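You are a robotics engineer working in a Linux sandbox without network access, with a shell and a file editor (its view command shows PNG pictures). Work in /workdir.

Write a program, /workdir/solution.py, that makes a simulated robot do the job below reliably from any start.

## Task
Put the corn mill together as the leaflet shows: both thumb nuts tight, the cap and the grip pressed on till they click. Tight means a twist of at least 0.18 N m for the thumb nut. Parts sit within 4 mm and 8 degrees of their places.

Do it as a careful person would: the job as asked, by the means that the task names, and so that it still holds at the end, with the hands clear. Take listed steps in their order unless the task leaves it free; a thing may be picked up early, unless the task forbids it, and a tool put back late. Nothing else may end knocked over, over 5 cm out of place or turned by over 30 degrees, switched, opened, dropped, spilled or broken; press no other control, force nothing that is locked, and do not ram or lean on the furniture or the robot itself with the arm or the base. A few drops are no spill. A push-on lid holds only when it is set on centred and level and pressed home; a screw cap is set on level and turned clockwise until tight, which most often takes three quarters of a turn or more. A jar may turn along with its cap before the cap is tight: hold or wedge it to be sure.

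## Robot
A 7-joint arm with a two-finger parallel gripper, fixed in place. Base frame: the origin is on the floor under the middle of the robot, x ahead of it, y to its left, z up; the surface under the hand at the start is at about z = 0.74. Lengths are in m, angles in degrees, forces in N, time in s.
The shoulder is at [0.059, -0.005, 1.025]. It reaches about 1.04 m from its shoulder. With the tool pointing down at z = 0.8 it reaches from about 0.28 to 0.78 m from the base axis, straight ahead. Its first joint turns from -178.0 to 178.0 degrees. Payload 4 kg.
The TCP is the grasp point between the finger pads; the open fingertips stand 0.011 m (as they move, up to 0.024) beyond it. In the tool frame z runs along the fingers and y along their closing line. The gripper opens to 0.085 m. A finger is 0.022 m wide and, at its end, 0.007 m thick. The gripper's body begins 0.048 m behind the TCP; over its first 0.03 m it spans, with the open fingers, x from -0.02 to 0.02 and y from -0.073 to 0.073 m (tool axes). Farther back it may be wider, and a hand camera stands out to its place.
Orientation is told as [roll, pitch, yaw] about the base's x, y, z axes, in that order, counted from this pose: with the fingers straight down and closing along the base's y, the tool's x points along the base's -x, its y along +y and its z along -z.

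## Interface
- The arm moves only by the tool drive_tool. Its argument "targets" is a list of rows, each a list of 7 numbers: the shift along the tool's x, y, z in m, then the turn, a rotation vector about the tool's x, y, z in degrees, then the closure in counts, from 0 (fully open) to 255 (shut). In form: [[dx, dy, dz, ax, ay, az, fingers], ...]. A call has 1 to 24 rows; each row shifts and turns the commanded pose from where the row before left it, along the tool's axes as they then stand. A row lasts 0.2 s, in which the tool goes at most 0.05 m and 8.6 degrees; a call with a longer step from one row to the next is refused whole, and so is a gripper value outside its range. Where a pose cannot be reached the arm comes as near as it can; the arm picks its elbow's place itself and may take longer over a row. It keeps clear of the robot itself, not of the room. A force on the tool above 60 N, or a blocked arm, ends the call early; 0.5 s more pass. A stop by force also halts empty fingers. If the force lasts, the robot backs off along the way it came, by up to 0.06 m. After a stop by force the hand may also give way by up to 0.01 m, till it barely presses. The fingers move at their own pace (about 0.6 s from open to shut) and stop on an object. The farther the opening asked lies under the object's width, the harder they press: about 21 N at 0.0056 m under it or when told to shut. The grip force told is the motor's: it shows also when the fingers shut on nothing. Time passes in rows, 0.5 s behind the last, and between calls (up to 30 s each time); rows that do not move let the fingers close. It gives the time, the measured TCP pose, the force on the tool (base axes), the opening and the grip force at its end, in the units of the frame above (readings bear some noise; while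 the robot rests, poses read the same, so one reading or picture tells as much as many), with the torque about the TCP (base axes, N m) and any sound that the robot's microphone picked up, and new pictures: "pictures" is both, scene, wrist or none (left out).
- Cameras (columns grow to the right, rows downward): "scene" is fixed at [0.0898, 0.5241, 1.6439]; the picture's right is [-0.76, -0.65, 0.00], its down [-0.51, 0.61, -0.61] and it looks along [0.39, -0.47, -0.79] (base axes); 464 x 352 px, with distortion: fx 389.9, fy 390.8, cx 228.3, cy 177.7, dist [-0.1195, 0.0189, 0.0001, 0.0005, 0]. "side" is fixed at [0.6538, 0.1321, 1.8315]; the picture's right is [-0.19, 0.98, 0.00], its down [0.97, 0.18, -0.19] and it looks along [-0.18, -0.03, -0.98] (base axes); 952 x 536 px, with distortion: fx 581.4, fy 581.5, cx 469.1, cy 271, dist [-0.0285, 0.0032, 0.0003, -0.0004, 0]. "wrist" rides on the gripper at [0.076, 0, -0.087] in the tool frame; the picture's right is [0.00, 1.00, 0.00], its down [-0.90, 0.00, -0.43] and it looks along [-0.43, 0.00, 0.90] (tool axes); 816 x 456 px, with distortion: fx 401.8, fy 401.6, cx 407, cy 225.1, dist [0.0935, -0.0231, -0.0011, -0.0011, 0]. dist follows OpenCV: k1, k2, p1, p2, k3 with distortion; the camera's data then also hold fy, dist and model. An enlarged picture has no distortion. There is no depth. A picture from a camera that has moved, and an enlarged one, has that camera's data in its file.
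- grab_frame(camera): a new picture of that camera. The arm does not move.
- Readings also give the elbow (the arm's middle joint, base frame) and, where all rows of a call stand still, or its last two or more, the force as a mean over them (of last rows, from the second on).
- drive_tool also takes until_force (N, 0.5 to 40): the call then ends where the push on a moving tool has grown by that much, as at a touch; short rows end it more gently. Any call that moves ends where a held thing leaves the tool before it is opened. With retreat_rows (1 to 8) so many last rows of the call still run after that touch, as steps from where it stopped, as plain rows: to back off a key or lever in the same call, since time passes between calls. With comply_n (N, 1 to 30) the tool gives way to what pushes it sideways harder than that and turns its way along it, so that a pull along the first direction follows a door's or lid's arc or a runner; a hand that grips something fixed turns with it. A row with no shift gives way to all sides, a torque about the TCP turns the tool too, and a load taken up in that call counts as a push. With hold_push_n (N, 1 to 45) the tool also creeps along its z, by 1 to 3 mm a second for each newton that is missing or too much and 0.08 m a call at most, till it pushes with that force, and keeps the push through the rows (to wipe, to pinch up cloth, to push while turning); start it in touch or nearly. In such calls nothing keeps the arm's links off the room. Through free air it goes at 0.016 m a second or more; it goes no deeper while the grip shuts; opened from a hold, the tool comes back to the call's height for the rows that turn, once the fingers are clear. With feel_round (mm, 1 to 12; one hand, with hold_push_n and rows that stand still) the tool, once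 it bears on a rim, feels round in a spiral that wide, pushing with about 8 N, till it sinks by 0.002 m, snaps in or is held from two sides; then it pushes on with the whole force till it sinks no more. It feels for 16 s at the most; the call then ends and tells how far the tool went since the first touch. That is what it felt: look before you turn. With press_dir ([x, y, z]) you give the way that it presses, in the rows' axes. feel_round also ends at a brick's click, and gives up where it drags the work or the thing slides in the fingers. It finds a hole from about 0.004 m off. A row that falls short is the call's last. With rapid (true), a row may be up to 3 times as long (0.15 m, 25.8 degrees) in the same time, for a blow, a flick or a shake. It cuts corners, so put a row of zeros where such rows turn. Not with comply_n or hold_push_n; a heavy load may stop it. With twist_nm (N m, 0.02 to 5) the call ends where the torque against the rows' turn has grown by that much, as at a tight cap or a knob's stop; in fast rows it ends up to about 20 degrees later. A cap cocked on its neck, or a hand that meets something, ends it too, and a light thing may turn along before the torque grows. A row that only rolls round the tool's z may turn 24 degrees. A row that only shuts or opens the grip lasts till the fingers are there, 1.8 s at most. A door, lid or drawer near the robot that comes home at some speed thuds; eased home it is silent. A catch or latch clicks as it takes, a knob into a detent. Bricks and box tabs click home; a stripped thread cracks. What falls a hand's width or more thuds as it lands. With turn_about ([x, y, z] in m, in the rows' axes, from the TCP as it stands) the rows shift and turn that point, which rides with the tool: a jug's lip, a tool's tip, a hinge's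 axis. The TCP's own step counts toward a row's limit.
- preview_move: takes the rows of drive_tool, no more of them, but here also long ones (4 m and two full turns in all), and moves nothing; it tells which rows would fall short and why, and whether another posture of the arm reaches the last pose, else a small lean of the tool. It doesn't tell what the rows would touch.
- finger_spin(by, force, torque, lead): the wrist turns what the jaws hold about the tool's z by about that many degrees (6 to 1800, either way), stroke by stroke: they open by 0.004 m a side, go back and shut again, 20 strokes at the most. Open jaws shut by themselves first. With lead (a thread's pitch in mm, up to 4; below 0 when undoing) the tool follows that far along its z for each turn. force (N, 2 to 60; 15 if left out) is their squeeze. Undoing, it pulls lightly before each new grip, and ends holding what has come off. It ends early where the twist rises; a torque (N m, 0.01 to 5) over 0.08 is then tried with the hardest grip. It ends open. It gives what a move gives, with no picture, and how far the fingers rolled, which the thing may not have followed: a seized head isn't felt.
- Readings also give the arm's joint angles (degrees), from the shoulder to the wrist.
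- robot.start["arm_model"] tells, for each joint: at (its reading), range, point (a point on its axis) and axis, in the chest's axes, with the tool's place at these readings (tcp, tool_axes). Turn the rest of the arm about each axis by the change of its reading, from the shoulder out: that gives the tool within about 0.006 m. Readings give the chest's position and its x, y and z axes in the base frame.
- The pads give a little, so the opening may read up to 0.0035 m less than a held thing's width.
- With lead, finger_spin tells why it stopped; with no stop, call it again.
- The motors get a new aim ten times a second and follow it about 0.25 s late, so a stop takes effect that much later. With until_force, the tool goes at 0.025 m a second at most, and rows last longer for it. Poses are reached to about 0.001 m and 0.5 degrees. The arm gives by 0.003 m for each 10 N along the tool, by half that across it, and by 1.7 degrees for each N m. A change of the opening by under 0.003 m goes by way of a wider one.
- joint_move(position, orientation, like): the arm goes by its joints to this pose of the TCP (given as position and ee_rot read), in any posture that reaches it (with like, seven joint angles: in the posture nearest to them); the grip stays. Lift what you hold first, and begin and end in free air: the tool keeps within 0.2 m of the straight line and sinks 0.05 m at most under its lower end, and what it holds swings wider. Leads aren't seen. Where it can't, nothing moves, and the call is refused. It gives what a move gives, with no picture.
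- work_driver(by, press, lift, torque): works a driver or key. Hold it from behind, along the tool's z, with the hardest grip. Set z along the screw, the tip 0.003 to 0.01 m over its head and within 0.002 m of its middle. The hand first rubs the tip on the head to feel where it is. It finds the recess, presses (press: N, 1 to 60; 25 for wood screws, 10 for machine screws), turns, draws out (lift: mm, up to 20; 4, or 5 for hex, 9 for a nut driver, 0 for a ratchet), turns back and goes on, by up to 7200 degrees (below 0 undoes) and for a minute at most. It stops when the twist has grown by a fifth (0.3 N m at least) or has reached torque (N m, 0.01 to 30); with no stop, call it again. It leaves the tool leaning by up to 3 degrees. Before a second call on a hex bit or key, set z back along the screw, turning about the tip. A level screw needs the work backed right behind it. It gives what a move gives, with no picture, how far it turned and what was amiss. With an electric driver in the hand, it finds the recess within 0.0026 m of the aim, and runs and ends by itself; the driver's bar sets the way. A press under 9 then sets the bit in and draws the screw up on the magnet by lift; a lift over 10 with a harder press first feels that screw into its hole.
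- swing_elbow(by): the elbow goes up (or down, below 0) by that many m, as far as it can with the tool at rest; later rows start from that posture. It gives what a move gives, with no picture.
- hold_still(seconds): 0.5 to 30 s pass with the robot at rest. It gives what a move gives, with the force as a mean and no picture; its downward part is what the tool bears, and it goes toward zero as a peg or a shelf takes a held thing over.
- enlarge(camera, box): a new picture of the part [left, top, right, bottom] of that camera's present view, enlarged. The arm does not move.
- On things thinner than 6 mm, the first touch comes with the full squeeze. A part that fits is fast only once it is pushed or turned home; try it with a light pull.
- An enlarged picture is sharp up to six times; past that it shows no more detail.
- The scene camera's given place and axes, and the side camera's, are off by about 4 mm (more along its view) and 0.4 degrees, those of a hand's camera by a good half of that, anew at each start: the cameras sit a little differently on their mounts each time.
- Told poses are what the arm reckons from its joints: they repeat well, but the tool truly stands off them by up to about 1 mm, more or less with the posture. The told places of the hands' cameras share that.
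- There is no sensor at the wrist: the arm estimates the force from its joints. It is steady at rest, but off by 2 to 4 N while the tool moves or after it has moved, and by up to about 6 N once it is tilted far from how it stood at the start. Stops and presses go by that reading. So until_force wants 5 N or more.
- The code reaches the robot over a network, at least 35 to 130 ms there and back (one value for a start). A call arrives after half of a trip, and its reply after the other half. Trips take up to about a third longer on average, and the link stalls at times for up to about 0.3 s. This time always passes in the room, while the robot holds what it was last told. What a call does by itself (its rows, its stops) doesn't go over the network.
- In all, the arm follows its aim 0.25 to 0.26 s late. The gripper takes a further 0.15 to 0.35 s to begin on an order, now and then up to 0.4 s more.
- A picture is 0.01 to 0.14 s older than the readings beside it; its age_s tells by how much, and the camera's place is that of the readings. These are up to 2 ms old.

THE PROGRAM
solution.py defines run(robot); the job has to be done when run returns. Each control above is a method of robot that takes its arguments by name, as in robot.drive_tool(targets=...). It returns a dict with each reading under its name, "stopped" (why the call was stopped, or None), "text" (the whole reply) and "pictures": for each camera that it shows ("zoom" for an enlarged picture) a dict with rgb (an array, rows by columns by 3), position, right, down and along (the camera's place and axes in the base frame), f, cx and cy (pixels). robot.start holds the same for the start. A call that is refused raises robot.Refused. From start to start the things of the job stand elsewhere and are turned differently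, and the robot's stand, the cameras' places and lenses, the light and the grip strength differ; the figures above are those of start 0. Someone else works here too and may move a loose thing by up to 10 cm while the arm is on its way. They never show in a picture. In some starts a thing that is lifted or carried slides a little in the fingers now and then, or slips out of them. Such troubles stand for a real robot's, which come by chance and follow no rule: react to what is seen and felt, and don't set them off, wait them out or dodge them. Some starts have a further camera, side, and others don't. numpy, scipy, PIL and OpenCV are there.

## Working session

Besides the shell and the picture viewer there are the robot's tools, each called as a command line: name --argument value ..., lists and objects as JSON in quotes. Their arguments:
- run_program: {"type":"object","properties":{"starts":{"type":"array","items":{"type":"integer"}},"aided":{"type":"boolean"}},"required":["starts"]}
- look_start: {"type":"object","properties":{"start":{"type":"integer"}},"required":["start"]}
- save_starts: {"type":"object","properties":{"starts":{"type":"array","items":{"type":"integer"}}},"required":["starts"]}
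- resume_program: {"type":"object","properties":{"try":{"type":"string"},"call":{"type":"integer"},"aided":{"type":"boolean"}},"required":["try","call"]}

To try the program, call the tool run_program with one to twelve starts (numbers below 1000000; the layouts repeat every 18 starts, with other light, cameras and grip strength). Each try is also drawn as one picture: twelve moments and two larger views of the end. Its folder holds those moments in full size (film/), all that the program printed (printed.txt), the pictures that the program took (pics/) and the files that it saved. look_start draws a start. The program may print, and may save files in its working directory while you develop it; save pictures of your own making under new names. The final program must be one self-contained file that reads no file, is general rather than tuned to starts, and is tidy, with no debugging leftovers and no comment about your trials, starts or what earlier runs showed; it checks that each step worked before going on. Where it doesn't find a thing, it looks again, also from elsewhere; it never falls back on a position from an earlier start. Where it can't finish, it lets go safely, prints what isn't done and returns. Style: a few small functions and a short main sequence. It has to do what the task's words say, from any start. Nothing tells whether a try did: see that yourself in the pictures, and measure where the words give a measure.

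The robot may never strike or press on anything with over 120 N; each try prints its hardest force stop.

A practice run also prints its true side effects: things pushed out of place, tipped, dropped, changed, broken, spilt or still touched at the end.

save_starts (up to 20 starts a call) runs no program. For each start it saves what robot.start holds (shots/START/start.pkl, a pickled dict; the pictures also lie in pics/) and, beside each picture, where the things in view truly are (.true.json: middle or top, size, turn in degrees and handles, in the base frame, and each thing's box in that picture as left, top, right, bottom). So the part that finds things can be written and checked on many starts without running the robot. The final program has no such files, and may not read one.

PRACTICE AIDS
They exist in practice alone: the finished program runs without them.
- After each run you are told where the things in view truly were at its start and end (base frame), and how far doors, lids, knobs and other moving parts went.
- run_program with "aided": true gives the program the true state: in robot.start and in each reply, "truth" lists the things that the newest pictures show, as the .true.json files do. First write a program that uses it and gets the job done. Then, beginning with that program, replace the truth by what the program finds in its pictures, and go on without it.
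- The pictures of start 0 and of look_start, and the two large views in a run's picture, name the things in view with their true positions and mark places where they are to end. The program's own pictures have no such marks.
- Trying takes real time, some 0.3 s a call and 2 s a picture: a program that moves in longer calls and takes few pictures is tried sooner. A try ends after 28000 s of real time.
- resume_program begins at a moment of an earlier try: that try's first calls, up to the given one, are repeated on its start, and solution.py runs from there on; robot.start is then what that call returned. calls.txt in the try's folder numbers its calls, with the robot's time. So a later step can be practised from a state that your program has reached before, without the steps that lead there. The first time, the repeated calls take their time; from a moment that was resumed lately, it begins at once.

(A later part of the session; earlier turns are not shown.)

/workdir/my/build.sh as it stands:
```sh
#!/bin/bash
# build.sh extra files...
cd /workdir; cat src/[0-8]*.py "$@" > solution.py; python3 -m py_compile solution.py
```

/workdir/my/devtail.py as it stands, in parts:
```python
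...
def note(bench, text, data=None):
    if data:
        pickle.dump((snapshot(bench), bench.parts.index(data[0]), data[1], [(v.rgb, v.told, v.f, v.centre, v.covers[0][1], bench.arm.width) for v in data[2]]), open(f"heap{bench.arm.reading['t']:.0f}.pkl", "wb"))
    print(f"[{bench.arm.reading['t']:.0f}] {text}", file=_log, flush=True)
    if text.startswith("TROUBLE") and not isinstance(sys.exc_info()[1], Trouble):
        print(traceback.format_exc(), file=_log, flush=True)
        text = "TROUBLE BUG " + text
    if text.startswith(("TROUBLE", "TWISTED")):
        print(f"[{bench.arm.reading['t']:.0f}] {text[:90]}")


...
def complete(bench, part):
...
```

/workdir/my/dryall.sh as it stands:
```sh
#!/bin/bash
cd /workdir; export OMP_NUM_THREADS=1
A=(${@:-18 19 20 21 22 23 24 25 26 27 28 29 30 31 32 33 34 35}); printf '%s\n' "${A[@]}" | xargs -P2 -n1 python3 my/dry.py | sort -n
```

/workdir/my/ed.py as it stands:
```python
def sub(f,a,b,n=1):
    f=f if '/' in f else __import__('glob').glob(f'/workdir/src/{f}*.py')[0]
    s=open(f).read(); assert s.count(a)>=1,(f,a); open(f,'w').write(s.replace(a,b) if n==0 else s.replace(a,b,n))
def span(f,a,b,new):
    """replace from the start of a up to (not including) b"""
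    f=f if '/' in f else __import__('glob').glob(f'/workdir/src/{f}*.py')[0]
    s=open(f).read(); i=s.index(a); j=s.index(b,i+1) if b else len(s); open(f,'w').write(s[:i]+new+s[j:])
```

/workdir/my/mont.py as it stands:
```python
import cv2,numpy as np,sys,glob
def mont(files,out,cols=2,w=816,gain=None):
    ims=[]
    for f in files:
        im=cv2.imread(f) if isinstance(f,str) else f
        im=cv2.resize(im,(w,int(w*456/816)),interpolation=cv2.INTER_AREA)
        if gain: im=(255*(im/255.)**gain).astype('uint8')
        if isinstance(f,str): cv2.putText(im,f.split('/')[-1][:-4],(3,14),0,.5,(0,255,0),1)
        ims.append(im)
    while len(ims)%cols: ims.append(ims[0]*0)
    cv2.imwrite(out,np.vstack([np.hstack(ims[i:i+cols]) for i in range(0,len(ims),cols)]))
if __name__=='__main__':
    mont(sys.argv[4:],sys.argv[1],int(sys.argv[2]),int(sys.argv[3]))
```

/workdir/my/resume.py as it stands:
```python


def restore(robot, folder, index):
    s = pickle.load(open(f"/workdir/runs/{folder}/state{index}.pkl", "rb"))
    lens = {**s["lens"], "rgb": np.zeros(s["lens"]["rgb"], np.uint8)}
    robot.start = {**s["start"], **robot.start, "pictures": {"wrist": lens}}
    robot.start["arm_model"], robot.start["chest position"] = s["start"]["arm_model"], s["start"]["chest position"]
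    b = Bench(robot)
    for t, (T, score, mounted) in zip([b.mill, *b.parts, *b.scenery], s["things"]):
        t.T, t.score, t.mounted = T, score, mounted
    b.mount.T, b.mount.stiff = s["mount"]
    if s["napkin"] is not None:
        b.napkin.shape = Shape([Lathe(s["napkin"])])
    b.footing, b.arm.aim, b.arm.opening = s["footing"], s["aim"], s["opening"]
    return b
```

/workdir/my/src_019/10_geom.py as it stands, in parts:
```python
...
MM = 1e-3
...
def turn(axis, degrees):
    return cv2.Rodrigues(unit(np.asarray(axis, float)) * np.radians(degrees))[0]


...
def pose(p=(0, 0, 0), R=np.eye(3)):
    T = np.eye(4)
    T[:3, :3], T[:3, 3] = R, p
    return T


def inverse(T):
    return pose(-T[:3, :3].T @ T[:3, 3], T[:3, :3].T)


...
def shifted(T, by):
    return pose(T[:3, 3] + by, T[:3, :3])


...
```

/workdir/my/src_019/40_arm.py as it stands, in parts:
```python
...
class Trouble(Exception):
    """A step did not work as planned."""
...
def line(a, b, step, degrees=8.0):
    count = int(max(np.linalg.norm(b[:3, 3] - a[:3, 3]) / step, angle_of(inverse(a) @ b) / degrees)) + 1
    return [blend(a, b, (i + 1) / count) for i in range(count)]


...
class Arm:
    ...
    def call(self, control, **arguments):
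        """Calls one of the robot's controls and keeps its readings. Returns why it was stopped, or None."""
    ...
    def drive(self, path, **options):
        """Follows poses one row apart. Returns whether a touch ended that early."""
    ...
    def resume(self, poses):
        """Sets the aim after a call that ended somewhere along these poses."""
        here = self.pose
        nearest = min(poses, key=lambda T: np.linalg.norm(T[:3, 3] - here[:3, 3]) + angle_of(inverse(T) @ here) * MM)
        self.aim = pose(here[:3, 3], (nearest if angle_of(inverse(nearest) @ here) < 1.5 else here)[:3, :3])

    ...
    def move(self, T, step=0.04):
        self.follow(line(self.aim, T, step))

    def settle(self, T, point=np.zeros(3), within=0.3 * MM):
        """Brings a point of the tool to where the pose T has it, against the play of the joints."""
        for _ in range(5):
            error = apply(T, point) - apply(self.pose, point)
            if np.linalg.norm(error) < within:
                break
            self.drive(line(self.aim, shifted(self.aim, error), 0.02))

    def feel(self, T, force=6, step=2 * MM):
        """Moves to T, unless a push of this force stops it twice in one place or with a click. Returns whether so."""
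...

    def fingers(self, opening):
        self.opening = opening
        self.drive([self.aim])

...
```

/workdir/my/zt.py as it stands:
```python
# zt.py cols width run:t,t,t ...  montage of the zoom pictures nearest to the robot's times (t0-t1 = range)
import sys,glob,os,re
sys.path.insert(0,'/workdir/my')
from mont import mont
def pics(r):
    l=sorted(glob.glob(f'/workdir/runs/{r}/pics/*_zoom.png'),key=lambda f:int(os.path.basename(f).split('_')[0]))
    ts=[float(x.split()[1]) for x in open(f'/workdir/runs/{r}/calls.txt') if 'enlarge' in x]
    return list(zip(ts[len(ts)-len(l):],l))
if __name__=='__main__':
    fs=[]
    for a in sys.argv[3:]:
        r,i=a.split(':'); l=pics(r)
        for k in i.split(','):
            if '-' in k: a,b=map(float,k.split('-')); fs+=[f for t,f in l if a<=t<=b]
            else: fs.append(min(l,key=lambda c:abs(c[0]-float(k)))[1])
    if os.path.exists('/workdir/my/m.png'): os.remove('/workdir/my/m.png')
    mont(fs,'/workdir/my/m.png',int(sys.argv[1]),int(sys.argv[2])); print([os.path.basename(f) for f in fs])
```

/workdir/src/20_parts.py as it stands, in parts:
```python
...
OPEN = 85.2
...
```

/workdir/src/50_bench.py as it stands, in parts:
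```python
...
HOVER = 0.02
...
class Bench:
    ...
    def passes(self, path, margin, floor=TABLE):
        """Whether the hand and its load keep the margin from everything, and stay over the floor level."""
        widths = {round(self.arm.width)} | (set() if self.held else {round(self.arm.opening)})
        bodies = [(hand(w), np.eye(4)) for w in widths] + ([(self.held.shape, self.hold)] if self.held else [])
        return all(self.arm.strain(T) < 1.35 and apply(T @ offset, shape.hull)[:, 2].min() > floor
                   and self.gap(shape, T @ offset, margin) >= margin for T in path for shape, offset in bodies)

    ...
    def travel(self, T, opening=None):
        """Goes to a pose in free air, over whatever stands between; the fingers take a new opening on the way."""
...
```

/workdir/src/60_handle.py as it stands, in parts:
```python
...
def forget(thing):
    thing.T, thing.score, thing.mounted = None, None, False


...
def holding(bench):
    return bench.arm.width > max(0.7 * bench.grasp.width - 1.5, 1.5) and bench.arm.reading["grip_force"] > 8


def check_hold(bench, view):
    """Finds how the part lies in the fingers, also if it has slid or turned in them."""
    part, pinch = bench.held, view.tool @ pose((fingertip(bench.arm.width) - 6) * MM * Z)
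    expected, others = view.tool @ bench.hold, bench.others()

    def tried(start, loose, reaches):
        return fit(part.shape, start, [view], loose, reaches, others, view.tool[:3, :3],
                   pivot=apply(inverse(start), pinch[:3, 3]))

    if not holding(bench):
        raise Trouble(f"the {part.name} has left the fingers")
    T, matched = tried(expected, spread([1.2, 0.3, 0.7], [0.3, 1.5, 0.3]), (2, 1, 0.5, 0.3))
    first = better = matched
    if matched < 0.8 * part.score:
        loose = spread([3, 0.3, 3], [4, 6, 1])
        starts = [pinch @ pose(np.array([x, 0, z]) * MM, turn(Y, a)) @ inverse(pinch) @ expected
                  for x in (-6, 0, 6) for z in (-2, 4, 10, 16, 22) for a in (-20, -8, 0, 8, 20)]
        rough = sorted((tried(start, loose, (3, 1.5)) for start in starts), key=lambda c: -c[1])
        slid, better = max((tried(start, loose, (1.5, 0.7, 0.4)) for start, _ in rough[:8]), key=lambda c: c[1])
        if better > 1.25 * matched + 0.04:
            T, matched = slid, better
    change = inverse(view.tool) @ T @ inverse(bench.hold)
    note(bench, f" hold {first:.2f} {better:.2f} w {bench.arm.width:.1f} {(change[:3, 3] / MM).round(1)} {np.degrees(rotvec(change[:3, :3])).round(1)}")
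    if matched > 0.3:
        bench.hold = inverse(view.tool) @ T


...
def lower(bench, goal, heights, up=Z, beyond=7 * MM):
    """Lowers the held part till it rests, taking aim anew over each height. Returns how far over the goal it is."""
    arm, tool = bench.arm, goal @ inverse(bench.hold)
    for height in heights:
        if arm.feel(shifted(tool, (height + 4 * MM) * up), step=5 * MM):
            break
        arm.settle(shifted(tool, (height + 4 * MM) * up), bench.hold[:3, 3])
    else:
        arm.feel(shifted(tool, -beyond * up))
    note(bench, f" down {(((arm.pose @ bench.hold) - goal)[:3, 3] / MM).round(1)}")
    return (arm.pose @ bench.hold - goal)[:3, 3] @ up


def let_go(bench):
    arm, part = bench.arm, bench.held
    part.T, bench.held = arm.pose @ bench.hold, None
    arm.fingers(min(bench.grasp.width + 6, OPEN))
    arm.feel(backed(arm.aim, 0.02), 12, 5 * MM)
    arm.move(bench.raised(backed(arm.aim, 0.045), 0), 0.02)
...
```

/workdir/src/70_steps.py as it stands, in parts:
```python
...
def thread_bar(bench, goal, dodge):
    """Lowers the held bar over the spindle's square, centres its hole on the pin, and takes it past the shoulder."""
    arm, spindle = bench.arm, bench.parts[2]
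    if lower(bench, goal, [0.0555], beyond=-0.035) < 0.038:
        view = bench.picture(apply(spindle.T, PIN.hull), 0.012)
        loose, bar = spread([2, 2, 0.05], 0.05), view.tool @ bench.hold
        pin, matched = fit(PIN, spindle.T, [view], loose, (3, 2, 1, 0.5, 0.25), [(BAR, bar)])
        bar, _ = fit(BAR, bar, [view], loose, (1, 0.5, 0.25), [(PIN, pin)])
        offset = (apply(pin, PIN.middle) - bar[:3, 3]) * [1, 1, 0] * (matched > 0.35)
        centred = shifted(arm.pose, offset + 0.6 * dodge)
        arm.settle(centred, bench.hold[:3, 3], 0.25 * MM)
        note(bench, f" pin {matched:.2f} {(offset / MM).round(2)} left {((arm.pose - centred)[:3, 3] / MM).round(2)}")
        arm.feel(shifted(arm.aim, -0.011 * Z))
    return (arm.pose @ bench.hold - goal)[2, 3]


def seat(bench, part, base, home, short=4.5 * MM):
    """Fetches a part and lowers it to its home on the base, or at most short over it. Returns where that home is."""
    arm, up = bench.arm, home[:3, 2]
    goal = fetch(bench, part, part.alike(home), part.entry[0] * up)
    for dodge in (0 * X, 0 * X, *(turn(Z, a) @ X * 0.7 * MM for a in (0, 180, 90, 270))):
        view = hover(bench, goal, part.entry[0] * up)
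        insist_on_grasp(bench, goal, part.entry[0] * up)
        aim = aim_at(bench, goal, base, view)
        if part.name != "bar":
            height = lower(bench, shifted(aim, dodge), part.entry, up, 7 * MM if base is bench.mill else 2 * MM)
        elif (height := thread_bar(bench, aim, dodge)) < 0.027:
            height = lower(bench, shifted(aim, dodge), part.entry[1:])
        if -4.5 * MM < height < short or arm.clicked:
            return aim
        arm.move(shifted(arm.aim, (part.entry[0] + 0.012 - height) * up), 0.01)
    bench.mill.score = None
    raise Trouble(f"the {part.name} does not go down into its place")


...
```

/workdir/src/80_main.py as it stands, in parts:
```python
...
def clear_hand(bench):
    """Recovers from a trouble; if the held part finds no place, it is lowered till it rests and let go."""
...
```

```bash
cd /workdir && cat runs/021_start86/log.txt; cat /tmp/f1.txt /tmp/f2.txt | cut -c1-220
```

```text
[327] == ring cpu 1 q [1.6, 51.6, -2.9, 23.4, 2.7, 104.9, -60.6]
[345] TROUBLE can't multiply sequence by non-int of type 'numpy.bool'
Traceback (most recent call last):
  File "solution.py", line 2065, in complete
    search(bench, [part, *bench.loose()])
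    ~~~~~~^^^^^^^^^^^^^^^^^^^^^^^^^^^^^^^
  File "solution.py", line 1410, in search
    for spot in [part.fell] * aside + [bench.mill.middle]:
                ~~~~~~~~~~~~^~~~~~~
TypeError: can't multiply sequence by non-int of type 'numpy.bool'

[372] TROUBLE can't multiply sequence by non-int of type 'numpy.bool'
Traceback (most recent call last):
  File "solution.py", line 2065, in complete
    search(bench, [part, *bench.loose()])
    ~~~~~~^^^^^^^^^^^^^^^^^^^^^^^^^^^^^^^
  File "solution.py", line 1410, in search
    for spot in [part.fell] * aside + [bench.mill.middle]:
                ~~~~~~~~~~~~^~~~~~~
TypeError: can't multiply sequence by non-int of type 'numpy.bool'

[410] inspect ring: ring 0.17 at [ 0.247 -0.202  0.765] tilt 76
[410] TROUBLE can't multiply sequence by non-int of type 'numpy.bool'
Traceback (most recent call last):
  File "solution.py", line 2065, in complete
    search(bench, [part, *bench.loose()])
    ~~~~~~^^^^^^^^^^^^^^^^^^^^^^^^^^^^^^^
  File "solution.py", line 1410, in search
    for spot in [part.fell] * aside + [bench.mill.middle]:
                ~~~~~~~~~~~~^~~~~~~
TypeError: can't multiply sequence by non-int of type 'numpy.bool'

[443] TROUBLE can't multiply sequence by non-int of type 'numpy.bool'
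Traceback (most recent call last):
  File "solution.py", line 2065, in complete
    search(bench, [part, *bench.loose()])
    ~~~~~~^^^^^^^^^^^^^^^^^^^^^^^^^^^^^^^
  File "solution.py", line 1410, in search
    for spot in [part.fell] * aside + [bench.mill.middle]:
                ~~~~~~~~~~~~^~~~~~~
TypeError: can't multiply sequence by non-int of type 'numpy.bool'

[467] TROUBLE can't multiply sequence by non-int of type 'numpy.bool'
Traceback (most recent call last):
  File "solution.py", line 2065, in complete
    search(bench, [part, *bench.loose()])
    ~~~~~~^^^^^^^^^^^^^^^^^^^^^^^^^^^^^^^
  File "solution.py", line 1410, in search
    for spot in [part.fell] * aside + [bench.mill.middle]:
                ~~~~~~~~~~~~^~~~~~~
TypeError: can't multiply sequence by non-int of type 'numpy.bool'

[504] inspect ring: ring 0.15 at [ 0.226 -0.273  0.765] tilt 69
[504] TROUBLE can't multiply sequence by non-int of type 'numpy.bool'
Traceback (most recent call last):
  File "solution.py", line 2065, in complete
    search(bench, [part, *bench.loose()])
    ~~~~~~^^^^^^^^^^^^^^^^^^^^^^^^^^^^^^^
  File "solution.py", line 1410, in search
    for spot in [part.fell] * aside + [bench.mill.middle]:
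                ~~~~~~~~~~~~^~~~~~~
TypeError: can't multiply sequence by non-int of type 'numpy.bool'

[532] TROUBLE can't multiply sequence by non-int of type 'numpy.bool'
Traceback (most recent call last):
  File "solution.py", line 2065, in complete
    search(bench, [part, *bench.loose()])
    ~~~~~~^^^^^^^^^^^^^^^^^^^^^^^^^^^^^^^
  File "solution.py", line 1410, in search
    for spot in [part.fell] * aside + [bench.mill.middle]:
                ~~~~~~~~~~~~^~~~~~~
TypeError: can't multiply sequence by non-int of type 'numpy.bool'

[557] TROUBLE can't multiply sequence by non-int of type 'numpy.bool'
Traceback (most recent call last):
  File "solution.py", line 2065, in complete
    search(bench, [part, *bench.loose()])
    ~~~~~~^^^^^^^^^^^^^^^^^^^^^^^^^^^^^^^
  File "solution.py", line 1410, in search
    for spot in [part.fell] * aside + [bench.mill.middle]:
                ~~~~~~~~~~~~^~~~~~~
TypeError: can't multiply sequence by non-int of type 'numpy.bool'

[567] == spindle cpu 68 q [-46.4, -2.9, 17.9, 89.4, 1.1, 61.0, -0.7]
[653] pick spindle cost 0.3 lean 0 seen 0.61/0.47 [-0.   0.7 -0. ]
[674]  hold 0.38 0.38 w 12.0 [ 0.7 -0.1 -0.1] [-0.4  2.6 -0. ]
[674]  base 0.62 [ 0.1 -0.   0. ]
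[683]  down [-1.   0.2 26.2]
[685]  hold 0.38 0.38 w 12.0 [ 0.5 -0.3 -0.2] [-0.2 -0.6 -0. ]
[685]  base 0.63 [ 0.1 -0.2  0. ]
[694]  down [ 0.9 -0.  26.3]
[696]  hold 0.39 0.39 w 12.0 [ 0.9 -0.   0.1] [-0.1 -1.1  0. ]
[696]  base 0.64 [ 0.1 -0.1  0. ]
[702]  down [ 0.4  0.1 26.5]
[704]  hold 0.37 0.60 w 12.0 [2.  0.2 4.9] [0.2 2.6 0.1]
[704]  base 0.62 [-0.2 -0.2  0. ]
[717]  down [ 0.5  0.4 21.6]
[719]  hold 0.47 0.47 w 12.0 [1.2 0.1 0.4] [-0.1  1.2  0. ]
[719]  base 0.63 [-0.   0.1  0.1]
[726]  down [ 0.2  0.4 21.1]
[728]  hold 0.46 0.46 w 12.0 [-0.1 -0.1  0.3] [-0.1  1.7  0. ]
[728] TROUBLE the spindle has slid in the fingers
[737]  hold 0.42 0.42 w 7.1 [-0.5 -0.  -0. ] [-0.  1. -0.]
[739]  down [ 0.9 -1.2 26.4]
[739] TROUBLE in recovery: the spindle found no level place
[742]  hold 0.40 0.40 w 7.1 [-0.3 -0.   0.1] [-0.   2.5 -0. ]
[744]  down [ 0.6 -2.2 26.9]
[744] TROUBLE in recovery: the spindle found no level place
[784] inspect ring: ring 0.15 at [ 0.205 -0.257  0.774] tilt 111
[803] inspect spindle: spindle 0.54 at [0.492 0.217 0.74 ] tilt 0
[882] pick spindle cost 0.3 lean 0 seen 0.47/0.54 [ 0.5 -0.3 -0. ]
[897] TROUBLE the arm was stopped: stopped in row 16: the held thing left the tool; the commanded pose is now the measured one
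[931] inspect spindle: spindle 0.52 at [0.541 0.192 0.752] tilt 0
[931] TROUBLE can't multiply sequence by non-int of type 'numpy.bool'
Traceback (most recent call last):
  File "solution.py", line 2065, in complete
    search(bench, [part, *bench.loose()])
    ~~~~~~^^^^^^^^^^^^^^^^^^^^^^^^^^^^^^^
  File "solution.py", line 1410, in search
    for spot in [part.fell] * aside + [bench.mill.middle]:
                ~~~~~~~~~~~~^~~~~~~
TypeError: can't multiply sequence by non-int of type 'numpy.bool'

[958] TROUBLE can't multiply sequence by non-int of type 'numpy.bool'
Traceback (most recent call last):
  File "solution.py", line 2065, in complete
    search(bench, [part, *bench.loose()])
    ~~~~~~^^^^^^^^^^^^^^^^^^^^^^^^^^^^^^^
  File "solution.py", line 1410, in search
    for spot in [part.fell] * aside + [bench.mill.middle]:
                ~~~~~~~~~~~~^~~~~~~
TypeError: can't multiply sequence by non-int of type 'numpy.bool'

[984] TROUBLE can't multiply sequence by non-int of type 'numpy.bool'
Traceback (most recent call last):
  File "solution.py", line 2065, in complete
    search(bench, [part, *bench.loose()])
    ~~~~~~^^^^^^^^^^^^^^^^^^^^^^^^^^^^^^^
  File "solution.py", line 1410, in search
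    for spot in [part.fell] * aside + [bench.mill.middle]:
                ~~~~~~~~~~~~^~~~~~~
TypeError: can't multiply sequence by non-int of type 'numpy.bool'

[1009] TROUBLE can't multiply sequence by non-int of type 'numpy.bool'
Traceback (most recent call last):
  File "solution.py", line 2065, in complete
    search(bench, [part, *bench.loose()])
    ~~~~~~^^^^^^^^^^^^^^^^^^^^^^^^^^^^^^^
  File "solution.py", line 1410, in search
    for spot in [part.fell] * aside + [bench.mill.middle]:
                ~~~~~~~~~~~~^~~~~~~
TypeError: can't multiply sequence by non-int of type 'numpy.bool'

[1034] TROUBLE can't multiply sequence by non-int of type 'numpy.bool'
Traceback (most recent call last):
  File "solution.py", line 2065, in complete
    search(bench, [part, *bench.loose()])
    ~~~~~~^^^^^^^^^^^^^^^^^^^^^^^^^^^^^^^
  File "solution.py", line 1410, in search
    for spot in [part.fell] * aside + [bench.mill.middle]:
                ~~~~~~~~~~~~^~~~~~~
TypeError: can't multiply sequence by non-int of type 'numpy.bool'

[1060] TROUBLE can't multiply sequence by non-int of type 'numpy.bool'
Traceback (most recent call last):
  File "solution.py", line 2065, in complete
    search(bench, [part, *bench.loose()])
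    ~~~~~~^^^^^^^^^^^^^^^^^^^^^^^^^^^^^^^
  File "solution.py", line 1410, in search
    for spot in [part.fell] * aside + [bench.mill.middle]:
                ~~~~~~~~~~~~^~~~~~~
TypeError: can't multiply sequence by non-int of type 'numpy.bool'

0 nut 1 tilt 90 at [0.58 0.24] mill 0.14: TROUBLE no way to take hold of the nut 34s
0 nut 2 tilt 180 at [0.39 0.39] mill 0.38: nut(6.5,L180,t45>45)*90 nut(5.2,L45,t45>45)*0 nut(0.4) 11s
0 crank 1 tilt 90 at [ 0.41 -0.01] mill 0.25: crank(2.6,L90,w10,t12>43)*48 crank(1.3,w24) 4s
0 crank 2 tilt 90 at [0.35 0.25] mill 0.32: crank(2.4,L90,w10,t0>42)*48 crank(0.1,w24) 3s
0 crank 3 tilt 171 at [0.57 0.33] mill 0.24: crank(5.6,L180,w24,t44>55)*90 crank(6.9,L45,w13.2,t45>45)*0 crank(0.4,w24) 66s
0 crank 4 tilt 90 at [0.45 0.04] mill 0.20: crank(5.3,L35,w13.2,t55>35) 1s
0 cap 1 tilt 90 at [ 0.37 -0.18] mill 0.39: cap(7.9,L60,t30>60)*0 cap(0.1) 4s
0 grip 1 tilt 84 at [ 0.43 -0.04] mill 0.25: grip(4.0,L35,t49>35)*0 grip(0.1) 1s
10 drawer 1 tilt 90 at [0.65 0.15] mill 0.31: drawer(1.5,L90,w40,t0>42)*48 drawer(0.2,w56) 6s
10 drawer 2 tilt 90 at [ 0.16 -0.35] mill 0.39: drawer(1.5,L90,w40,t0>42)*48 drawer(0.2,w56) 6s
10 drawer 3 tilt 180 at [ 0.61 -0.19] mill 0.20: drawer(0.4,L180,w56,t12>12)*180 drawer(4.5,L180,w56,t45>45)*90 drawer(5.0,L-35,w56,t55>35) 64s
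10 drawer 4 tilt 90 at [ 0.35 -0.28] mill 0.22: drawer(4.7,L-45,w56,t45>45)*0 drawer(0.2,w56) 4s
10 ring 1 tilt 90 at [ 0.35 -0.25] mill 0.19: ring(4.6,L-45,t47>45)*0 ring(0.9) 5s
10 spindle 1 tilt 97 at [0.68 0.19] mill 0.37: hopper(0.1)*0 TROUBLE no way to take hold of the spindle 27s
10 hopper 1 tilt 65 at [ 0.35 -0.3 ] mill 0.23: hopper(2.6,L-35,t32>35) 1s
10 hopper 2 tilt 180 at [ 0.7  -0.07] mill 0.26: hopper(8.1,L180,t60>55)*65 hopper(2.1,L24,t41>24) 4s
10 bar 1 tilt 90 at [0.66 0.13] mill 0.31: bar(1.2,L90,t0>38)*52 bar(0.6) 3s
10 nut 1 tilt 90 at [0.71 0.14] mill 0.34: nut(3.3,L180,t15>15)*90 nut(5.8,L-45,t45>45)*0 nut(0.4) 23s
10 nut 2 tilt 180 at [ 0.39 -0.2 ] mill 0.13: nut(7.5,L180,t45>45)*90 nut(5.6,L45,t45>45)*0 nut(0.4) 21s
10 crank 1 tilt 90 at [ 0.26 -0.29] mill 0.27: crank(2.6,L90,w10,t12>43)*48 crank(0.8,w24) 4s
10 crank 2 tilt 90 at [0.37 0.15] mill 0.24: crank(2.6,L90,w10,t12>43)*48 crank(1.5,w24) 4s
10 crank 3 tilt 171 at [0.38 0.11] mill 0.21: crank(0.2,L180,w24,t3>3)*171 crank(5.6,L180,w24,t54>45)*90 crank(5.2,L35,w24,t55>35)*0 crank(0.5,w24) 120s
10 crank 4 tilt 90 at [ 0.68 -0.03] mill 0.24: crank(4.5,L45,w24,t45>45)*0 crank(0.1,w24) 3s
10 cap 1 tilt 90 at [0.42 0.04] mill 0.13: cap(3.7,L-90,t0>0)*90 cap(6.6,L-35,t55>35)*0 cap(0.1) 55s
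10 grip 1 tilt 84 at [0.52 0.15] mill 0.25: grip(5.0,L-24,t60>24) 1s
3 drawer 1 tilt 90 at [ 0.3  -0.35] mill 0.26: ['nut'] nut(0.1)*0 drawer(1.5,L90,w40,t0>42)*48 drawer(0.2,w56)*0 drawer(0.2,w56) 12s
3 drawer 2 tilt 90 at [ 0.37 -0.63] mill 0.27: ['nut'] nut(0.1)*0 drawer(1.5,L90,w40,t0>42)*48 drawer(0.2,w56)*0 drawer(0.2,w56) 13s
3 drawer 3 tilt 180 at [ 0.51 -0.21] mill 0.22: ['nut'] nut(0.1)*0 drawer(4.6,L180,w56,t35>55)*90 drawer(4.5,L-45,w56,t45>45)*0 drawer(0.2,w56) 32s
3 drawer 4 tilt 90 at [ 0.5  -0.18] mill 0.26: ['nut'] nut(0.1)*0 drawer(4.5,L-45,w56,t45>45)*0 drawer(0.2,w56) 6s
3 nut 1 tilt 90 at [ 0.46 -0.24] mill 0.21: nut(3.6,L180,t15>15)*90 nut(5.2,L45,t45>45)*0 nut(0.4) 14s
3 nut 2 tilt 180 at [ 0.33 -0.48] mill 0.23: nut(7.3,L180,t45>45)*90 nut(5.9,L-45,t45>45)*0 nut(0.4) 16s
14 drawer 1 tilt 90 at [0.49 0.07] mill 0.21: ['nut'] nut(0.1)*0 drawer(1.5,L90,w40,t0>42)*48 drawer(3.8,L12,w56,t12>12) 12s
14 drawer 2 tilt 90 at [ 0.42 -0.14] mill 0.32: ['nut'] nut(0.1)*0 drawer(1.5,L90,w40,t0>42)*48 drawer(0.2,w56) 11s
14 drawer 3 tilt 180 at [ 0.42 -0.2 ] mill 0.35: ['nut'] nut(0.1)*0 drawer(4.5,L180,w56,t45>45)*90 drawer(4.4,L-45,w56,t45>45)*0 drawer(0.2,w56) 39s
14 drawer 4 tilt 90 at [0.58 0.24] mill 0.25: ['nut'] nut(0.1)*0 drawer(4.4,L-45,w56,t45>45)*0 drawer(0.2,w56) 10s
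14 ring 1 tilt 90 at [ 0.44 -0.1 ] mill 0.28: ring(4.8,L45,t47>45)*0 ring(0.9) 3s
14 spindle 1 tilt 97 at [ 0.46 -0.25] mill 0.36: spindle(8.5,L60,t37>60)*0 spindle(0.3) 2s
14 hopper 1 tilt 65 at [ 0.4  -0.15] mill 0.34: hopper(2.1,L24,t41>24) 1s
14 hopper 2 tilt 180 at [0.48 0.17] mill 0.26: TROUBLE no way to take hold of the hopper 24s
14 bar 1 tilt 90 at [0.44 0.1 ] mill 0.26: bar(1.2,L90,t0>38)*52 bar(0.1) 3s
14 nut 1 tilt 90 at [ 0.59 -0.02] mill 0.11: nut(7.4,L60,t30>60)*0 nut(0.4) 3s
14 nut 2 tilt 180 at [ 0.66 -0.19] mill 0.22: nut(7.3,L180,t45>45)*90 nut(5.5,L-45,t45>45)*0 nut(0.4) 21s
14 crank 1 tilt 90 at [ 0.7  -0.14] mill 0.16: crank(2.3,L90,w10,t0>42)*48 crank(0.1,w24) 4s
14 crank 2 tilt 90 at [0.45 0.21] mill 0.31: crank(2.3,L90,w10,t0>42)*48 crank(0.1,w24) 5s
14 crank 3 tilt 171 at [ 0.62 -0.19] mill 0.22: crank(0.2,L180,w24,t3>3)*171 crank(6.1,L180,w24,t54>45)*90 crank(6.0,L35,w13.2,t55>35) 174s
14 crank 4 tilt 90 at [ 0.41 -0.22] mill 0.37: crank(7.1,L90,w10,t45>58)*48 crank(0.1,w24) 9s
14 cap 1 tilt 90 at [ 0.61 -0.26] mill 0.29: cap(2.9,L-75,t15>15)*90 cap(6.4,L-35,t55>35)*0 cap(0.1) 31s
14 grip 1 tilt 84 at [0.51 0.16] mill 0.22: grip(6.5,L60,t28>60)*0 grip(0.1) 1s
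```

```bash
cd /workdir && sed -i 's/\[part.fell\] \* aside/[part.fell] * bool(aside)/' src/55_look.py; python3 my/zt.py 3 460 021_start86:653,674,704,719,737,742
```

```text
['418_zoom.png', '431_zoom.png', '461_zoom.png', '473_zoom.png', '484_zoom.png', '488_zoom.png']
```

View /workdir/my/m.png

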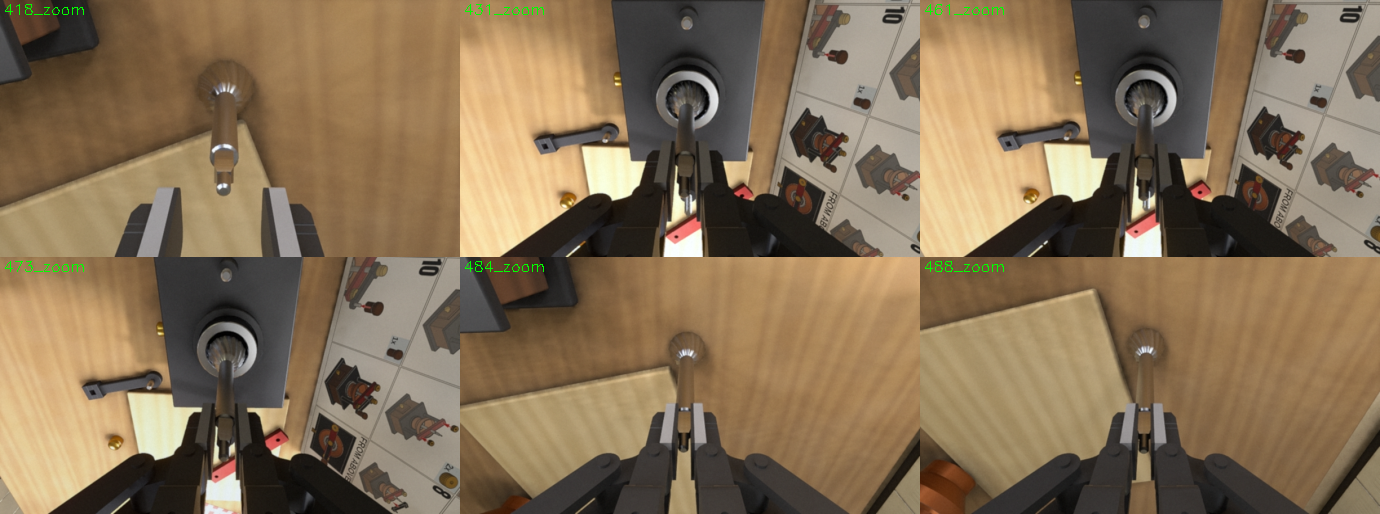

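```bash
cd /workdir && python3 - <<'E'
import sys; sys.path.insert(0,'my')
from ed import *
sub('60',"    if matched < 0.8 * part.score:\n        loose","    if matched < max(0.8 * part.score, 0.56):\n        loose")
sub('60',"for z in (-2, 4, 10, 16, 22) for a in (-20, -8, 0, 8, 20)]","for z in np.arange(-2, 0.5 * part.shape.high[2] / MM + 12, 6)\n                  for a in (-20, -8, 0, 8, 20)]")
sub('my/devtail.py',"print(traceback.format_exc(), file=_log, flush=True)","print(traceback.format_exc()[-400:], file=_log, flush=True)\n        if 'BUGS' in globals():\n            raise SystemExit\n        globals()['BUGS'] = 1")
E
cat > /tmp/t.py <<'E'


def run(robot):
    b = restore(robot, "019_start86", 1)
    b.arm.aim = b.arm.pose; b.arm.opening = 0
    p = b.parts[1]; p.fell = b.arm.pose[:3, 3]; forget(p)
    clear_hand(b)
    print(complete(b, p) and complete(b, b.parts[2]))
E
my/build.sh my/devtail.py my/resume.py /tmp/t.py; pkill -f my/flip.py
```

```text
(no output)
```

resume_program --try "019_start86" --call 177

```text
start 86: the program ran to its end; ended at 430 s after 62 calls; force stops 0; side effects: none; picture: runs/022_start86/film.png
truly, at the start (base frame, m): mill body middle [0.692, 0.024, 0.825], turned -88.0 degrees; meal drawer middle [0.743, 0.237, 0.772], turned 128.0 degrees; burr ring middle [0.48, 0.237, 0.753], turned -48.0 degrees; burr spindle middle [0.545, 0.143, 0.803], turned 170.0 degrees; copper hopper middle [0.771, 0.408, 0.772], turned 138.0 degrees; bridge bar middle [0.73, -0.205, 0.757], turned -137.0 degrees; mill crank middle [0.536, -0.076, 0.755], turned 13.0 degrees; thumb nut middle [0.522, -0.003, 0.747], turned 84.0 degrees; thumb nut middle [0.623, -0.287, 0.759], turned 39.0 degrees; spindle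 cap middle [0.502, -0.192, 0.749], turned -4.0 degrees; crank grip middle [0.701, -0.1, 0.773], turned 80.0 degrees; crank board middle [0.665, -0.21, 0.746], turned -90.0 degrees; checked napkin middle [0.74, -0.452, 0.758], its own corners [[0.793, -0.419, 0.741], [0.826, -0.475, 0.763], [0.743, -0.515, 0.741], [0.646, -0.356, 0.741]], 24% lying open
truly, at the end (base frame, m): mill body middle [0.692, 0.024, 0.825], turned -88.0 degrees; meal drawer middle [0.667, 0.023, 0.774], turned -88.0 degrees; burr ring middle [0.692, 0.023, 0.835], turned -135.0 degrees; burr spindle middle [0.691, 0.025, 0.885], turned 1.0 degrees; copper hopper middle [0.771, 0.408, 0.772], turned 138.0 degrees; bridge bar middle [0.73, -0.205, 0.757], turned -137.0 degrees; mill crank middle [0.536, -0.076, 0.755], turned 13.0 degrees; thumb nut middle [0.507, -0.302, 0.747], turned 42.0 degrees; thumb nut middle [0.623, -0.287, 0.759], turned 39.0 degrees; spindle cap middle [0.502, -0.192, 0.749], turned -4.0 degrees; crank grip middle [0.701, -0.1, 0.773], turned 80.0 degrees; mill leaflet middle [0.923, 0.008, 0.873], turned -89.0 degrees; crank board middle [0.665, -0.21, 0.746], turned -90.0 degrees; hopper board middle [0.632, 0.312, 0.746], turned -78.0 degrees
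True
```

```bash
cd /workdir && cut -c1-130 runs/022_start86/log.txt | head -40
```

```text
[327] == ring cpu 1 q [1.6, 51.0, -3.0, 24.4, 2.7, 104.4, -60.7]
[369] rummage ring 0.71 at [ 0.  0. 82.] tilt 1
[383] inspect ring: ring 0.84 at [0.691 0.023 0.822] tilt 1
[383] == spindle cpu 21 q [18.0, 43.1, 19.6, 45.1, -6.6, 83.2, 28.1]
[391] pick spindle cost 0.3 lean 0 seen 0.59/0.47 [-0.1  0.3 -0. ]
[413]  hold 0.69 0.69 w 12.0 [-0.9  0.1  0.2] [-0.   0.3 -0. ]
[413]  base 0.67 [ 0.1 -0.1 -0. ]
[425]  down [-0.1  0.6  0. ]
[429]  confirm 0.69 [-1.2 -0.4  0. ] 0.2
```

```bash
cd /workdir; awk '$2>=1003 && $2<=1010' runs/019_start89/calls.txt; cat > /tmp/t.py <<'E'


def run(robot):
    b = restore(robot, "019_start89", 7)
    arm = b.arm
    arm.aim = arm.pose; arm.opening = 0
    T0 = arm.pose
    def show(k):
        r = arm.reading
        print(k, r["t"], ((arm.pose - T0)[:3, 3] / MM).round(1), r["force"], r["width"], r["stopped"], [l for l in r["text"].split("\n") if "feel" in l or "felt" in l or "sank" in l or "touch" in l][:2])
    show("start")
    for off in ((0, 0), (1.2, 0), (-1.0, 1.0), (0, -1.3)):
        arm.call("drive_tool", targets=[[0, 0, 0, 0, 0, 0, 255]] * 3, hold_push_n=8, feel_round=2.5)
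        show("felt")
        if off == (0, 0):
            print(arm.reading["text"][:900])
        arm.aim = arm.pose
        here = arm.pose
        if (T0 - here)[2, 3] > 5 * MM:
            centre = here
        else:
            centre = T0
        arm.move(pose([*here[:2, 3], T0[2, 3] + 3 * MM], T0[:3, :3]), 0.01)
        arm.settle(pose([*(centre[:2, 3] + np.array(off if any(off) else (0.8, 0.8)) * MM), T0[2, 3] + 3 * MM], T0[:3, :3]))
        arm.feel(shifted(arm.aim, -0.008 * Z))
        show("down")
E
my/build.sh my/devtail.py my/resume.py /tmp/t.py
```

```text
432 1005.2 s drive_tool
433 1006.7 s drive_tool
434 1007.9 s drive_tool
435 1008.8 s drive_tool
436 1008.9 s enlarge
```

resume_program --try "019_start89" --call 434

```text
start 89: the program ran to its end; ended at 1092 s after 31 calls; force stops 0; side effects: mill crank is still touched; picture: runs/023_start89/film.png
truly, at the start (base frame, m): mill body middle [0.646, 0.075, 0.825], turned -87.0 degrees; meal drawer middle [0.623, 0.271, 0.772], turned 166.0 degrees; burr ring middle [0.439, 0.366, 0.753], turned -178.0 degrees; burr spindle middle [0.536, 0.455, 0.815], turned -48.0 degrees; copper hopper middle [0.721, 0.429, 0.778], turned 20.0 degrees; bridge bar middle [0.678, -0.18, 0.757], turned -93.0 degrees; mill crank middle [0.569, -0.168, 0.767], turned -160.0 degrees; thumb nut middle [0.451, 0.022, 0.747], turned 59.0 degrees; thumb nut middle [0.646, -0.048, 0.759], turned 127.0 degrees; spindle cap middle [0.557, -0.267, 0.761], turned -69.0 degrees; crank grip middle [0.5, 0.088, 0.761], turned -149.0 degrees
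truly, at the end (base frame, m): mill body middle [0.646, 0.075, 0.825], turned -87.0 degrees; meal drawer middle [0.621, 0.074, 0.774], turned -87.0 degrees; burr ring middle [0.646, 0.075, 0.835], turned -3.0 degrees; burr spindle middle [0.645, 0.075, 0.885], turned 93.0 degrees; copper hopper middle [0.646, 0.074, 0.858], turned 126.0 degrees; bridge bar middle [0.645, 0.075, 0.897], turned -88.0 degrees; mill crank middle [0.65, 0.027, 0.968], turned -87.0 degrees; thumb nut middle [0.649, 0.007, 0.909], turned 93.0 degrees; thumb nut middle [0.643, 0.143, 0.909], turned -110.0 degrees; spindle cap middle [0.557, -0.267, 0.761], turned -69.0 degrees; crank grip middle [0.533, -0.084, 0.773], turned -134.0 degrees; mill leaflet middle [0.89, 0.071, 0.873], turned -88.0 degrees; crank board middle [0.615, -0.16, 0.746], turned -90.0 degrees; hopper board middle [0.621, 0.345, 0.746], turned -96.0 degrees
start 1007.9 [0. 0. 0.] [-1.0, 0.5, -3.2] 0.0241 None []
felt 1014.7 [  0.7  -1.2 -37.6] [-0.4, -0.4, -1.8] 0.0241 stopped in row 3: it sank and bears again, or is held from two sides; the commanded pose is now the measured one ['the tool went since the first touch: [0.0007, -0.0013, -0.016]', 'stopped in row 3: it sank and bears again, or is held from two sides; the commanded pose is now the measured one']
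t: 1014.7
position: [0.6459, 0.0759, 0.95]
ee_rot: [0.0, 0.6, -87.5]
force: [-0.4, -0.4, -1.8]
mean force: [0.07, -0.02, 1.2]
wrist_torque: [-0.12, -0.12, -0.06]
width: 0.0241
grip_force: 42.7
joint angles: [0.4, 43.7, -14.3, 60.7, 9.5, 76.7, 79.4]
elbow: [0.3489, -0.0031, 1.33]
joints allow a turn about the tool's z of: [290.0, -110.0]
the tool went since the first touch: [0.0007, -0.0013, -0.016]
chest position: [-0.0001, 0.0, 1.0247]
chest axes: [[1.0, 0.0, 0.0], [0.0, 1.0, 0.0], [0.0, 0.0, 1.0]]
stopped in row 3: it sank and bears again, or is held from two sides; the commanded pose is now the measured one
down 1022.1 [ 1.6 -0.3 -4.6] [2.0, 0.3, -1.4] 0.0241 None []
felt 1032.2 [ -2.3  -3.1 -37. ] [1.5, -0.5, -2.9] 0.0241 stopped in row 3: it sank and bears again, or is held from two sides; the commanded pose is now the measured one ['the tool went since the first touch: [-0.0034, -0.0023, 0.0006]', 'stopped in row 3: it sank and bears again, or is held from two sides; the commanded pose is now the measured one']
down 1039.6 [-0.5 -3.1 -5.1] [1.1, 0.8, -3.1] 0.0241 None []
felt 1058.8 [  1.1  -2.8 -37.6] [-0.5, -0.2, 3.8] 0.0241 None ['the tool went since the first touch: [0.0011, -0.0005, 0.0002]']
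down 1065.4 [-0.4 -1.7 -5.4] [0.3, 0.3, -3.4] 0.0241 None []
felt 1084.4 [  1.3  -0.7 -37.6] [-4.9, 0.4, 3.5] 0.0241 None ['the tool went since the first touch: [0.001, 0.0008, 0.0]']
down 1091.8 [ 1.5 -2.4 -5.6] [1.4, -0.2, -2.8] 0.0241 None []
```

```bash
cd /workdir && python3 - <<'E'
import sys; sys.path.insert(0,'my')
from ed import *
sub('40','''    def fingers(self, opening):''','''    def feel_round(self, way):
        """Pushes a held thing that bears on a rim along a way, while feeling round for the opening."""
        self.call("drive_tool", targets=[[0, 0, 0, 0, 0, 0, 255]] * 3, hold_push_n=8, feel_round=3,
                  press_dir=(way @ self.aim[:3, :3]).tolist())
        self.resume([self.aim])

    def fingers(self, opening):''')
sub('60','''    note(bench, f" down {(((arm.pose @ bench.hold) - goal)[:3, 3] / MM).round(1)}")
    return (arm.pose @ bench.hold - goal)[:3, 3] @ up
''','''    note(bench, f" down {(((arm.pose @ bench.hold) - goal)[:3, 3] / MM).round(1)}")
    return height_over(bench, goal, up)


def height_over(bench, goal, up=Z):
    if not holding(bench):
        raise Trouble(f"the {bench.held.name} has left the fingers")
    return (bench.arm.pose @ bench.hold - goal)[:3, 3] @ up
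''')
sub('70',"    return (arm.pose @ bench.hold - goal)[2, 3]","    return height_over(bench, goal)")
sub('70','''        if -4.5 * MM < height < short or arm.clicked:
''','''        rim = min(part.entry[0], 0.024 if part.name == "bar" else 0.03) + 3 * MM
        while short < height < rim and not arm.clicked:
            arm.feel_round(-up)
            rim, height = height - 2 * MM, height_over(bench, aim, up)
            note(bench, f" felt {(((arm.pose @ bench.hold) - aim)[:3, 3] / MM).round(1)} {str(arm.reading['stopped'])[:70]}")
        if -4.5 * MM < height < short or arm.clicked:
''')
E
cat > my/devdrop.py <<'E'


# ---- practice harness: lets parts go near the mill
_hover, _luck, _seen, _note = hover, np.random.default_rng(), set(), note
CHANCE, _fails = 0.5, []


def hover(bench, goal, entry):
    part, arm = bench.held, bench.arm
    if np.linalg.norm(entry) > 0 and part not in _seen:
        _seen.add(part)
        if _luck.random() < CHANCE:
            for _ in range(30):
                way = turn(Z, _luck.uniform(0, 360)) @ X
                off, moving = _luck.choice([0, 0.01, 0.03, 0.06, 0.1]), _luck.random() < 0.5
                T = shifted(goal, entry + (HOVER + _luck.uniform(0, 0.03)) * Z + off * way) @ inverse(bench.hold)
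                S = shifted(T, 0.07 * way * moving)
                if bench.passes(line(S, T, 0.01), 0.008):
                    bench.travel(S)
                    note(bench, f"TROUBLE INJECTED {part.name} off {off} moving {moving}")
                    arm.opening = min(arm.width + 14, OPEN)
                    try:
                        arm.drive(line(S, T, 0.025) + [T, T])
                    except Trouble:
                        pass
                    arm.move(shifted(arm.aim, 0.05 * Z))
                    arm.fingers(0)
                    raise Trouble("dropped on purpose")
    return _hover(bench, goal, entry)


def note(bench, text, data=None):
    if "on purpose" not in text:
        _note(bench, text, data)
    if text.startswith("=="):
        _fails.clear()
    if text.startswith(("TROUBLE not found", "TROUBLE no way")):
        _fails.append(1)
        if len(_fails) >= 2:
            bench.robot.grab_frame(camera="scene")
            raise SystemExit
E
my/build.sh my/devtail.py my/devdrop.py; my/dryall.sh 2>&1 | cut -c1-250
```

```text
0 drawer(0.2,w56) ring(0.9) spindle(0.4) hopper(1.1,L-24,t24>24) bar(0.7) nut(0.4) nut(1.7,L-24,t8>24)* nut(0.4) crank(0.4,w24) cap(0.5) grip(4.1,L45,t39>45)* grip(0.1) 21s
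1 tow 4 ['grip'] grip(0.1)* tow 4 [] [16 tools, off 4 cost 0.0] TOW[-4. -1.] drawer(0.2,w56) ring(0.9) spindle(0.5,L12,t12>12) hopper(1.2,L-24,t24>24) bar(0.7) nut(0.4) nut(0.4) crank(0.3,L-12,w24,t7>12) cap(1.0,L12,t12>12)* cap(0.2) grip(0.3,L12,t12
2 tow 10 ['crank', 'ring', 'crank'] crank(0.1,w24)* tow 10 ['ring'] ring(0.2)* tow 10 [] [16 tools, off 20 cost 0.0] TOW[-10.  -0.] drawer(0.2,w56) ring(0.9) spindle(0.3) hopper(0.8,L-24,t10>24) bar(1.8,L-24,t35>24) nut(0.4) nut(0.4) crank(0.3,w24) c
3 ['nut'] nut(0.1)* drawer(1.7,w3.6)* drawer(0.2,w56) ring(0.9) spindle(0.3) hopper(1.1,L-24,t24>24) bar(0.7) nut(1.0,L12,t12>12)* nut(0.4) nut(0.4) crank(0.7,L12,w24,t12>12) cap(8.6,L60,t30>60)* cap(0.1) grip(0.3) 27s
4 ['nut'] nut(0.1)* drawer(2.2,L-12,w56,t4>12) ring(0.9) spindle(1.7,L24,t24>24) hopper(0.8,L-24,t7>24) bar(0.4,L-12,t12>12) nut(0.4) nut(0.4) crank(0.4,w24) cap(0.2) grip(0.1) 13s
5 ['ring'] ring(0.1)* drawer(0.2,w56) ring(0.9) spindle(0.3) hopper(0.8,L24,t12>24) bar(0.6,L12,t7>12) nut(0.4) nut(0.4) crank(0.4,w24) cap(0.5) grip(0.1) 11s
6 tow 4 ['grip'] grip(0.1)* tow 4 [] [16 tools, off 18 cost 0.0] TOW[-4. -0.] drawer(0.2,w56) ring(0.9) spindle(0.3) hopper(2.1,L35,t21>35) bar(0.7) nut(0.4) nut(7.2,L60,t12>60)* nut(0.4) crank(0.3,L12,w24,t12>12) cap(0.5) grip(0.3,L12,t12>8) 13s
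7 ['spindle', 'crank'] spindle(0.3)* ['crank'] crank(0.4,w24,t11>0)* drawer(0.8,L-12,w56,t4>12) ring(0.9) spindle(0.3) hopper(1.1,L24,t24>24) bar(0.1) nut(0.4) nut(1.1,L12,t12>12)* nut(0.4) crank(0.1,w24) cap(0.6) grip(0.3,L12,t12>9) 22s
8 ring(0.4,L-12,t12>12)* cap(7.3,L-45,t45>45)* drawer(0.3,w56) ring(0.9) spindle(4.5,L-90,t7>7)* spindle(7.3,L-45,t52>45)* spindle(0.3) hopper(1.1,L-24,t24>24) bar(2.9,L-24,t16>24) nut(0.4) nut(2.6,L24,t24>24)* nut(0.4) crank(0.5,w24) cap(0.1) grip(0
9 ['ring'] ring(0.2)* drawer(0.2,w56) ring(0.9) spindle(5.1,L-90,t16>7)* spindle(7.7,L-45,t52>45)* spindle(0.3) hopper(1.1,L-24,t24>24) bar(0.7) nut(0.4) nut(0.4) crank(0.7,L12,w24,t12>12) cap(0.1) grip(0.1) 20s
10 drawer(0.3,w56,t9>0) ring(0.9) spindle(0.3) hopper(1.1,L24,t24>24) bar(0.7) nut(4.8,L45,t14>45)* nut(0.4) nut(5.0,L-45,t15>45)* nut(0.4) crank(0.1,w24) cap(0.5) grip(4.0,L-45,t41>45)* grip(0.1) 13s
11 ['spindle', 'crank'] spindle(0.3)* ['crank'] crank(0.3,L12,w24,t12>12)* drawer(0.2,w56) ring(0.9) spindle(0.3) hopper(1.1,L24,t24>24) bar(0.1) nut(0.4) nut(0.4) crank(0.1,w24) cap(0.3) grip(0.1) 14s
12 drawer(0.2,w56) ring(0.9) spindle(0.3) hopper(1.1,L24,t24>24) bar(0.6) nut(1.0) nut(0.4) crank(0.4,w24) cap(0.1) grip(0.1) 11s
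13 tow 9 ['crank'] crank(0.2,w24)* tow 9 [] [16 tools, off 29 cost 0.0] TOW[-9. -2.] drawer(0.7,w56) ring(0.9) spindle(0.3) hopper(0.9,L-24,t7>24) bar(0.8) nut(0.5) nut(4.0,L-35,t17>35)* nut(0.4) crank(0.1,w24) cap(0.8,L12,t12>12)* cap(0.3) grip(0.1)
14 ['nut'] nut(0.1)* drawer(2.4,L12,w56,t12>12) ring(0.9) spindle(0.3) hopper(2.2,L35,t23>35) bar(0.8) nut(0.4) nut(0.4) crank(0.1,w24) cap(0.1) grip(1.0,L-24,t24>21) 23s
15 tow 7 ['spindle', 'spindle', 'nut'] spindle(0.3)* tow 7 ['nut'] nut(0.4)* tow 7 [] [16 tools, off 13 cost 0.0] TOW[-5.  5.] drawer(0.2,w56) ring(1.6,L-12,t3>12) spindle(0.3) hopper(1.1,L24,t24>24) bar(9.1,L45,skew,t39>45)* bar(0.2) nut(0.4) nut(0.
16 ['nut'] nut(0.1)* TROUBLE no way to take hold of the crank 8s
17 ['nut', 'grip'] nut(0.2)* ['grip'] grip(0.1)* drawer(0.2,w56) ring(0.9) spindle(0.3) hopper(1.1,L24,t24>24) bar(0.7) nut(1.0,L-12,t12>12)* nut(0.4) nut(0.4) crank(0.4,w24) cap(0.5) grip(0.1) 21s
```

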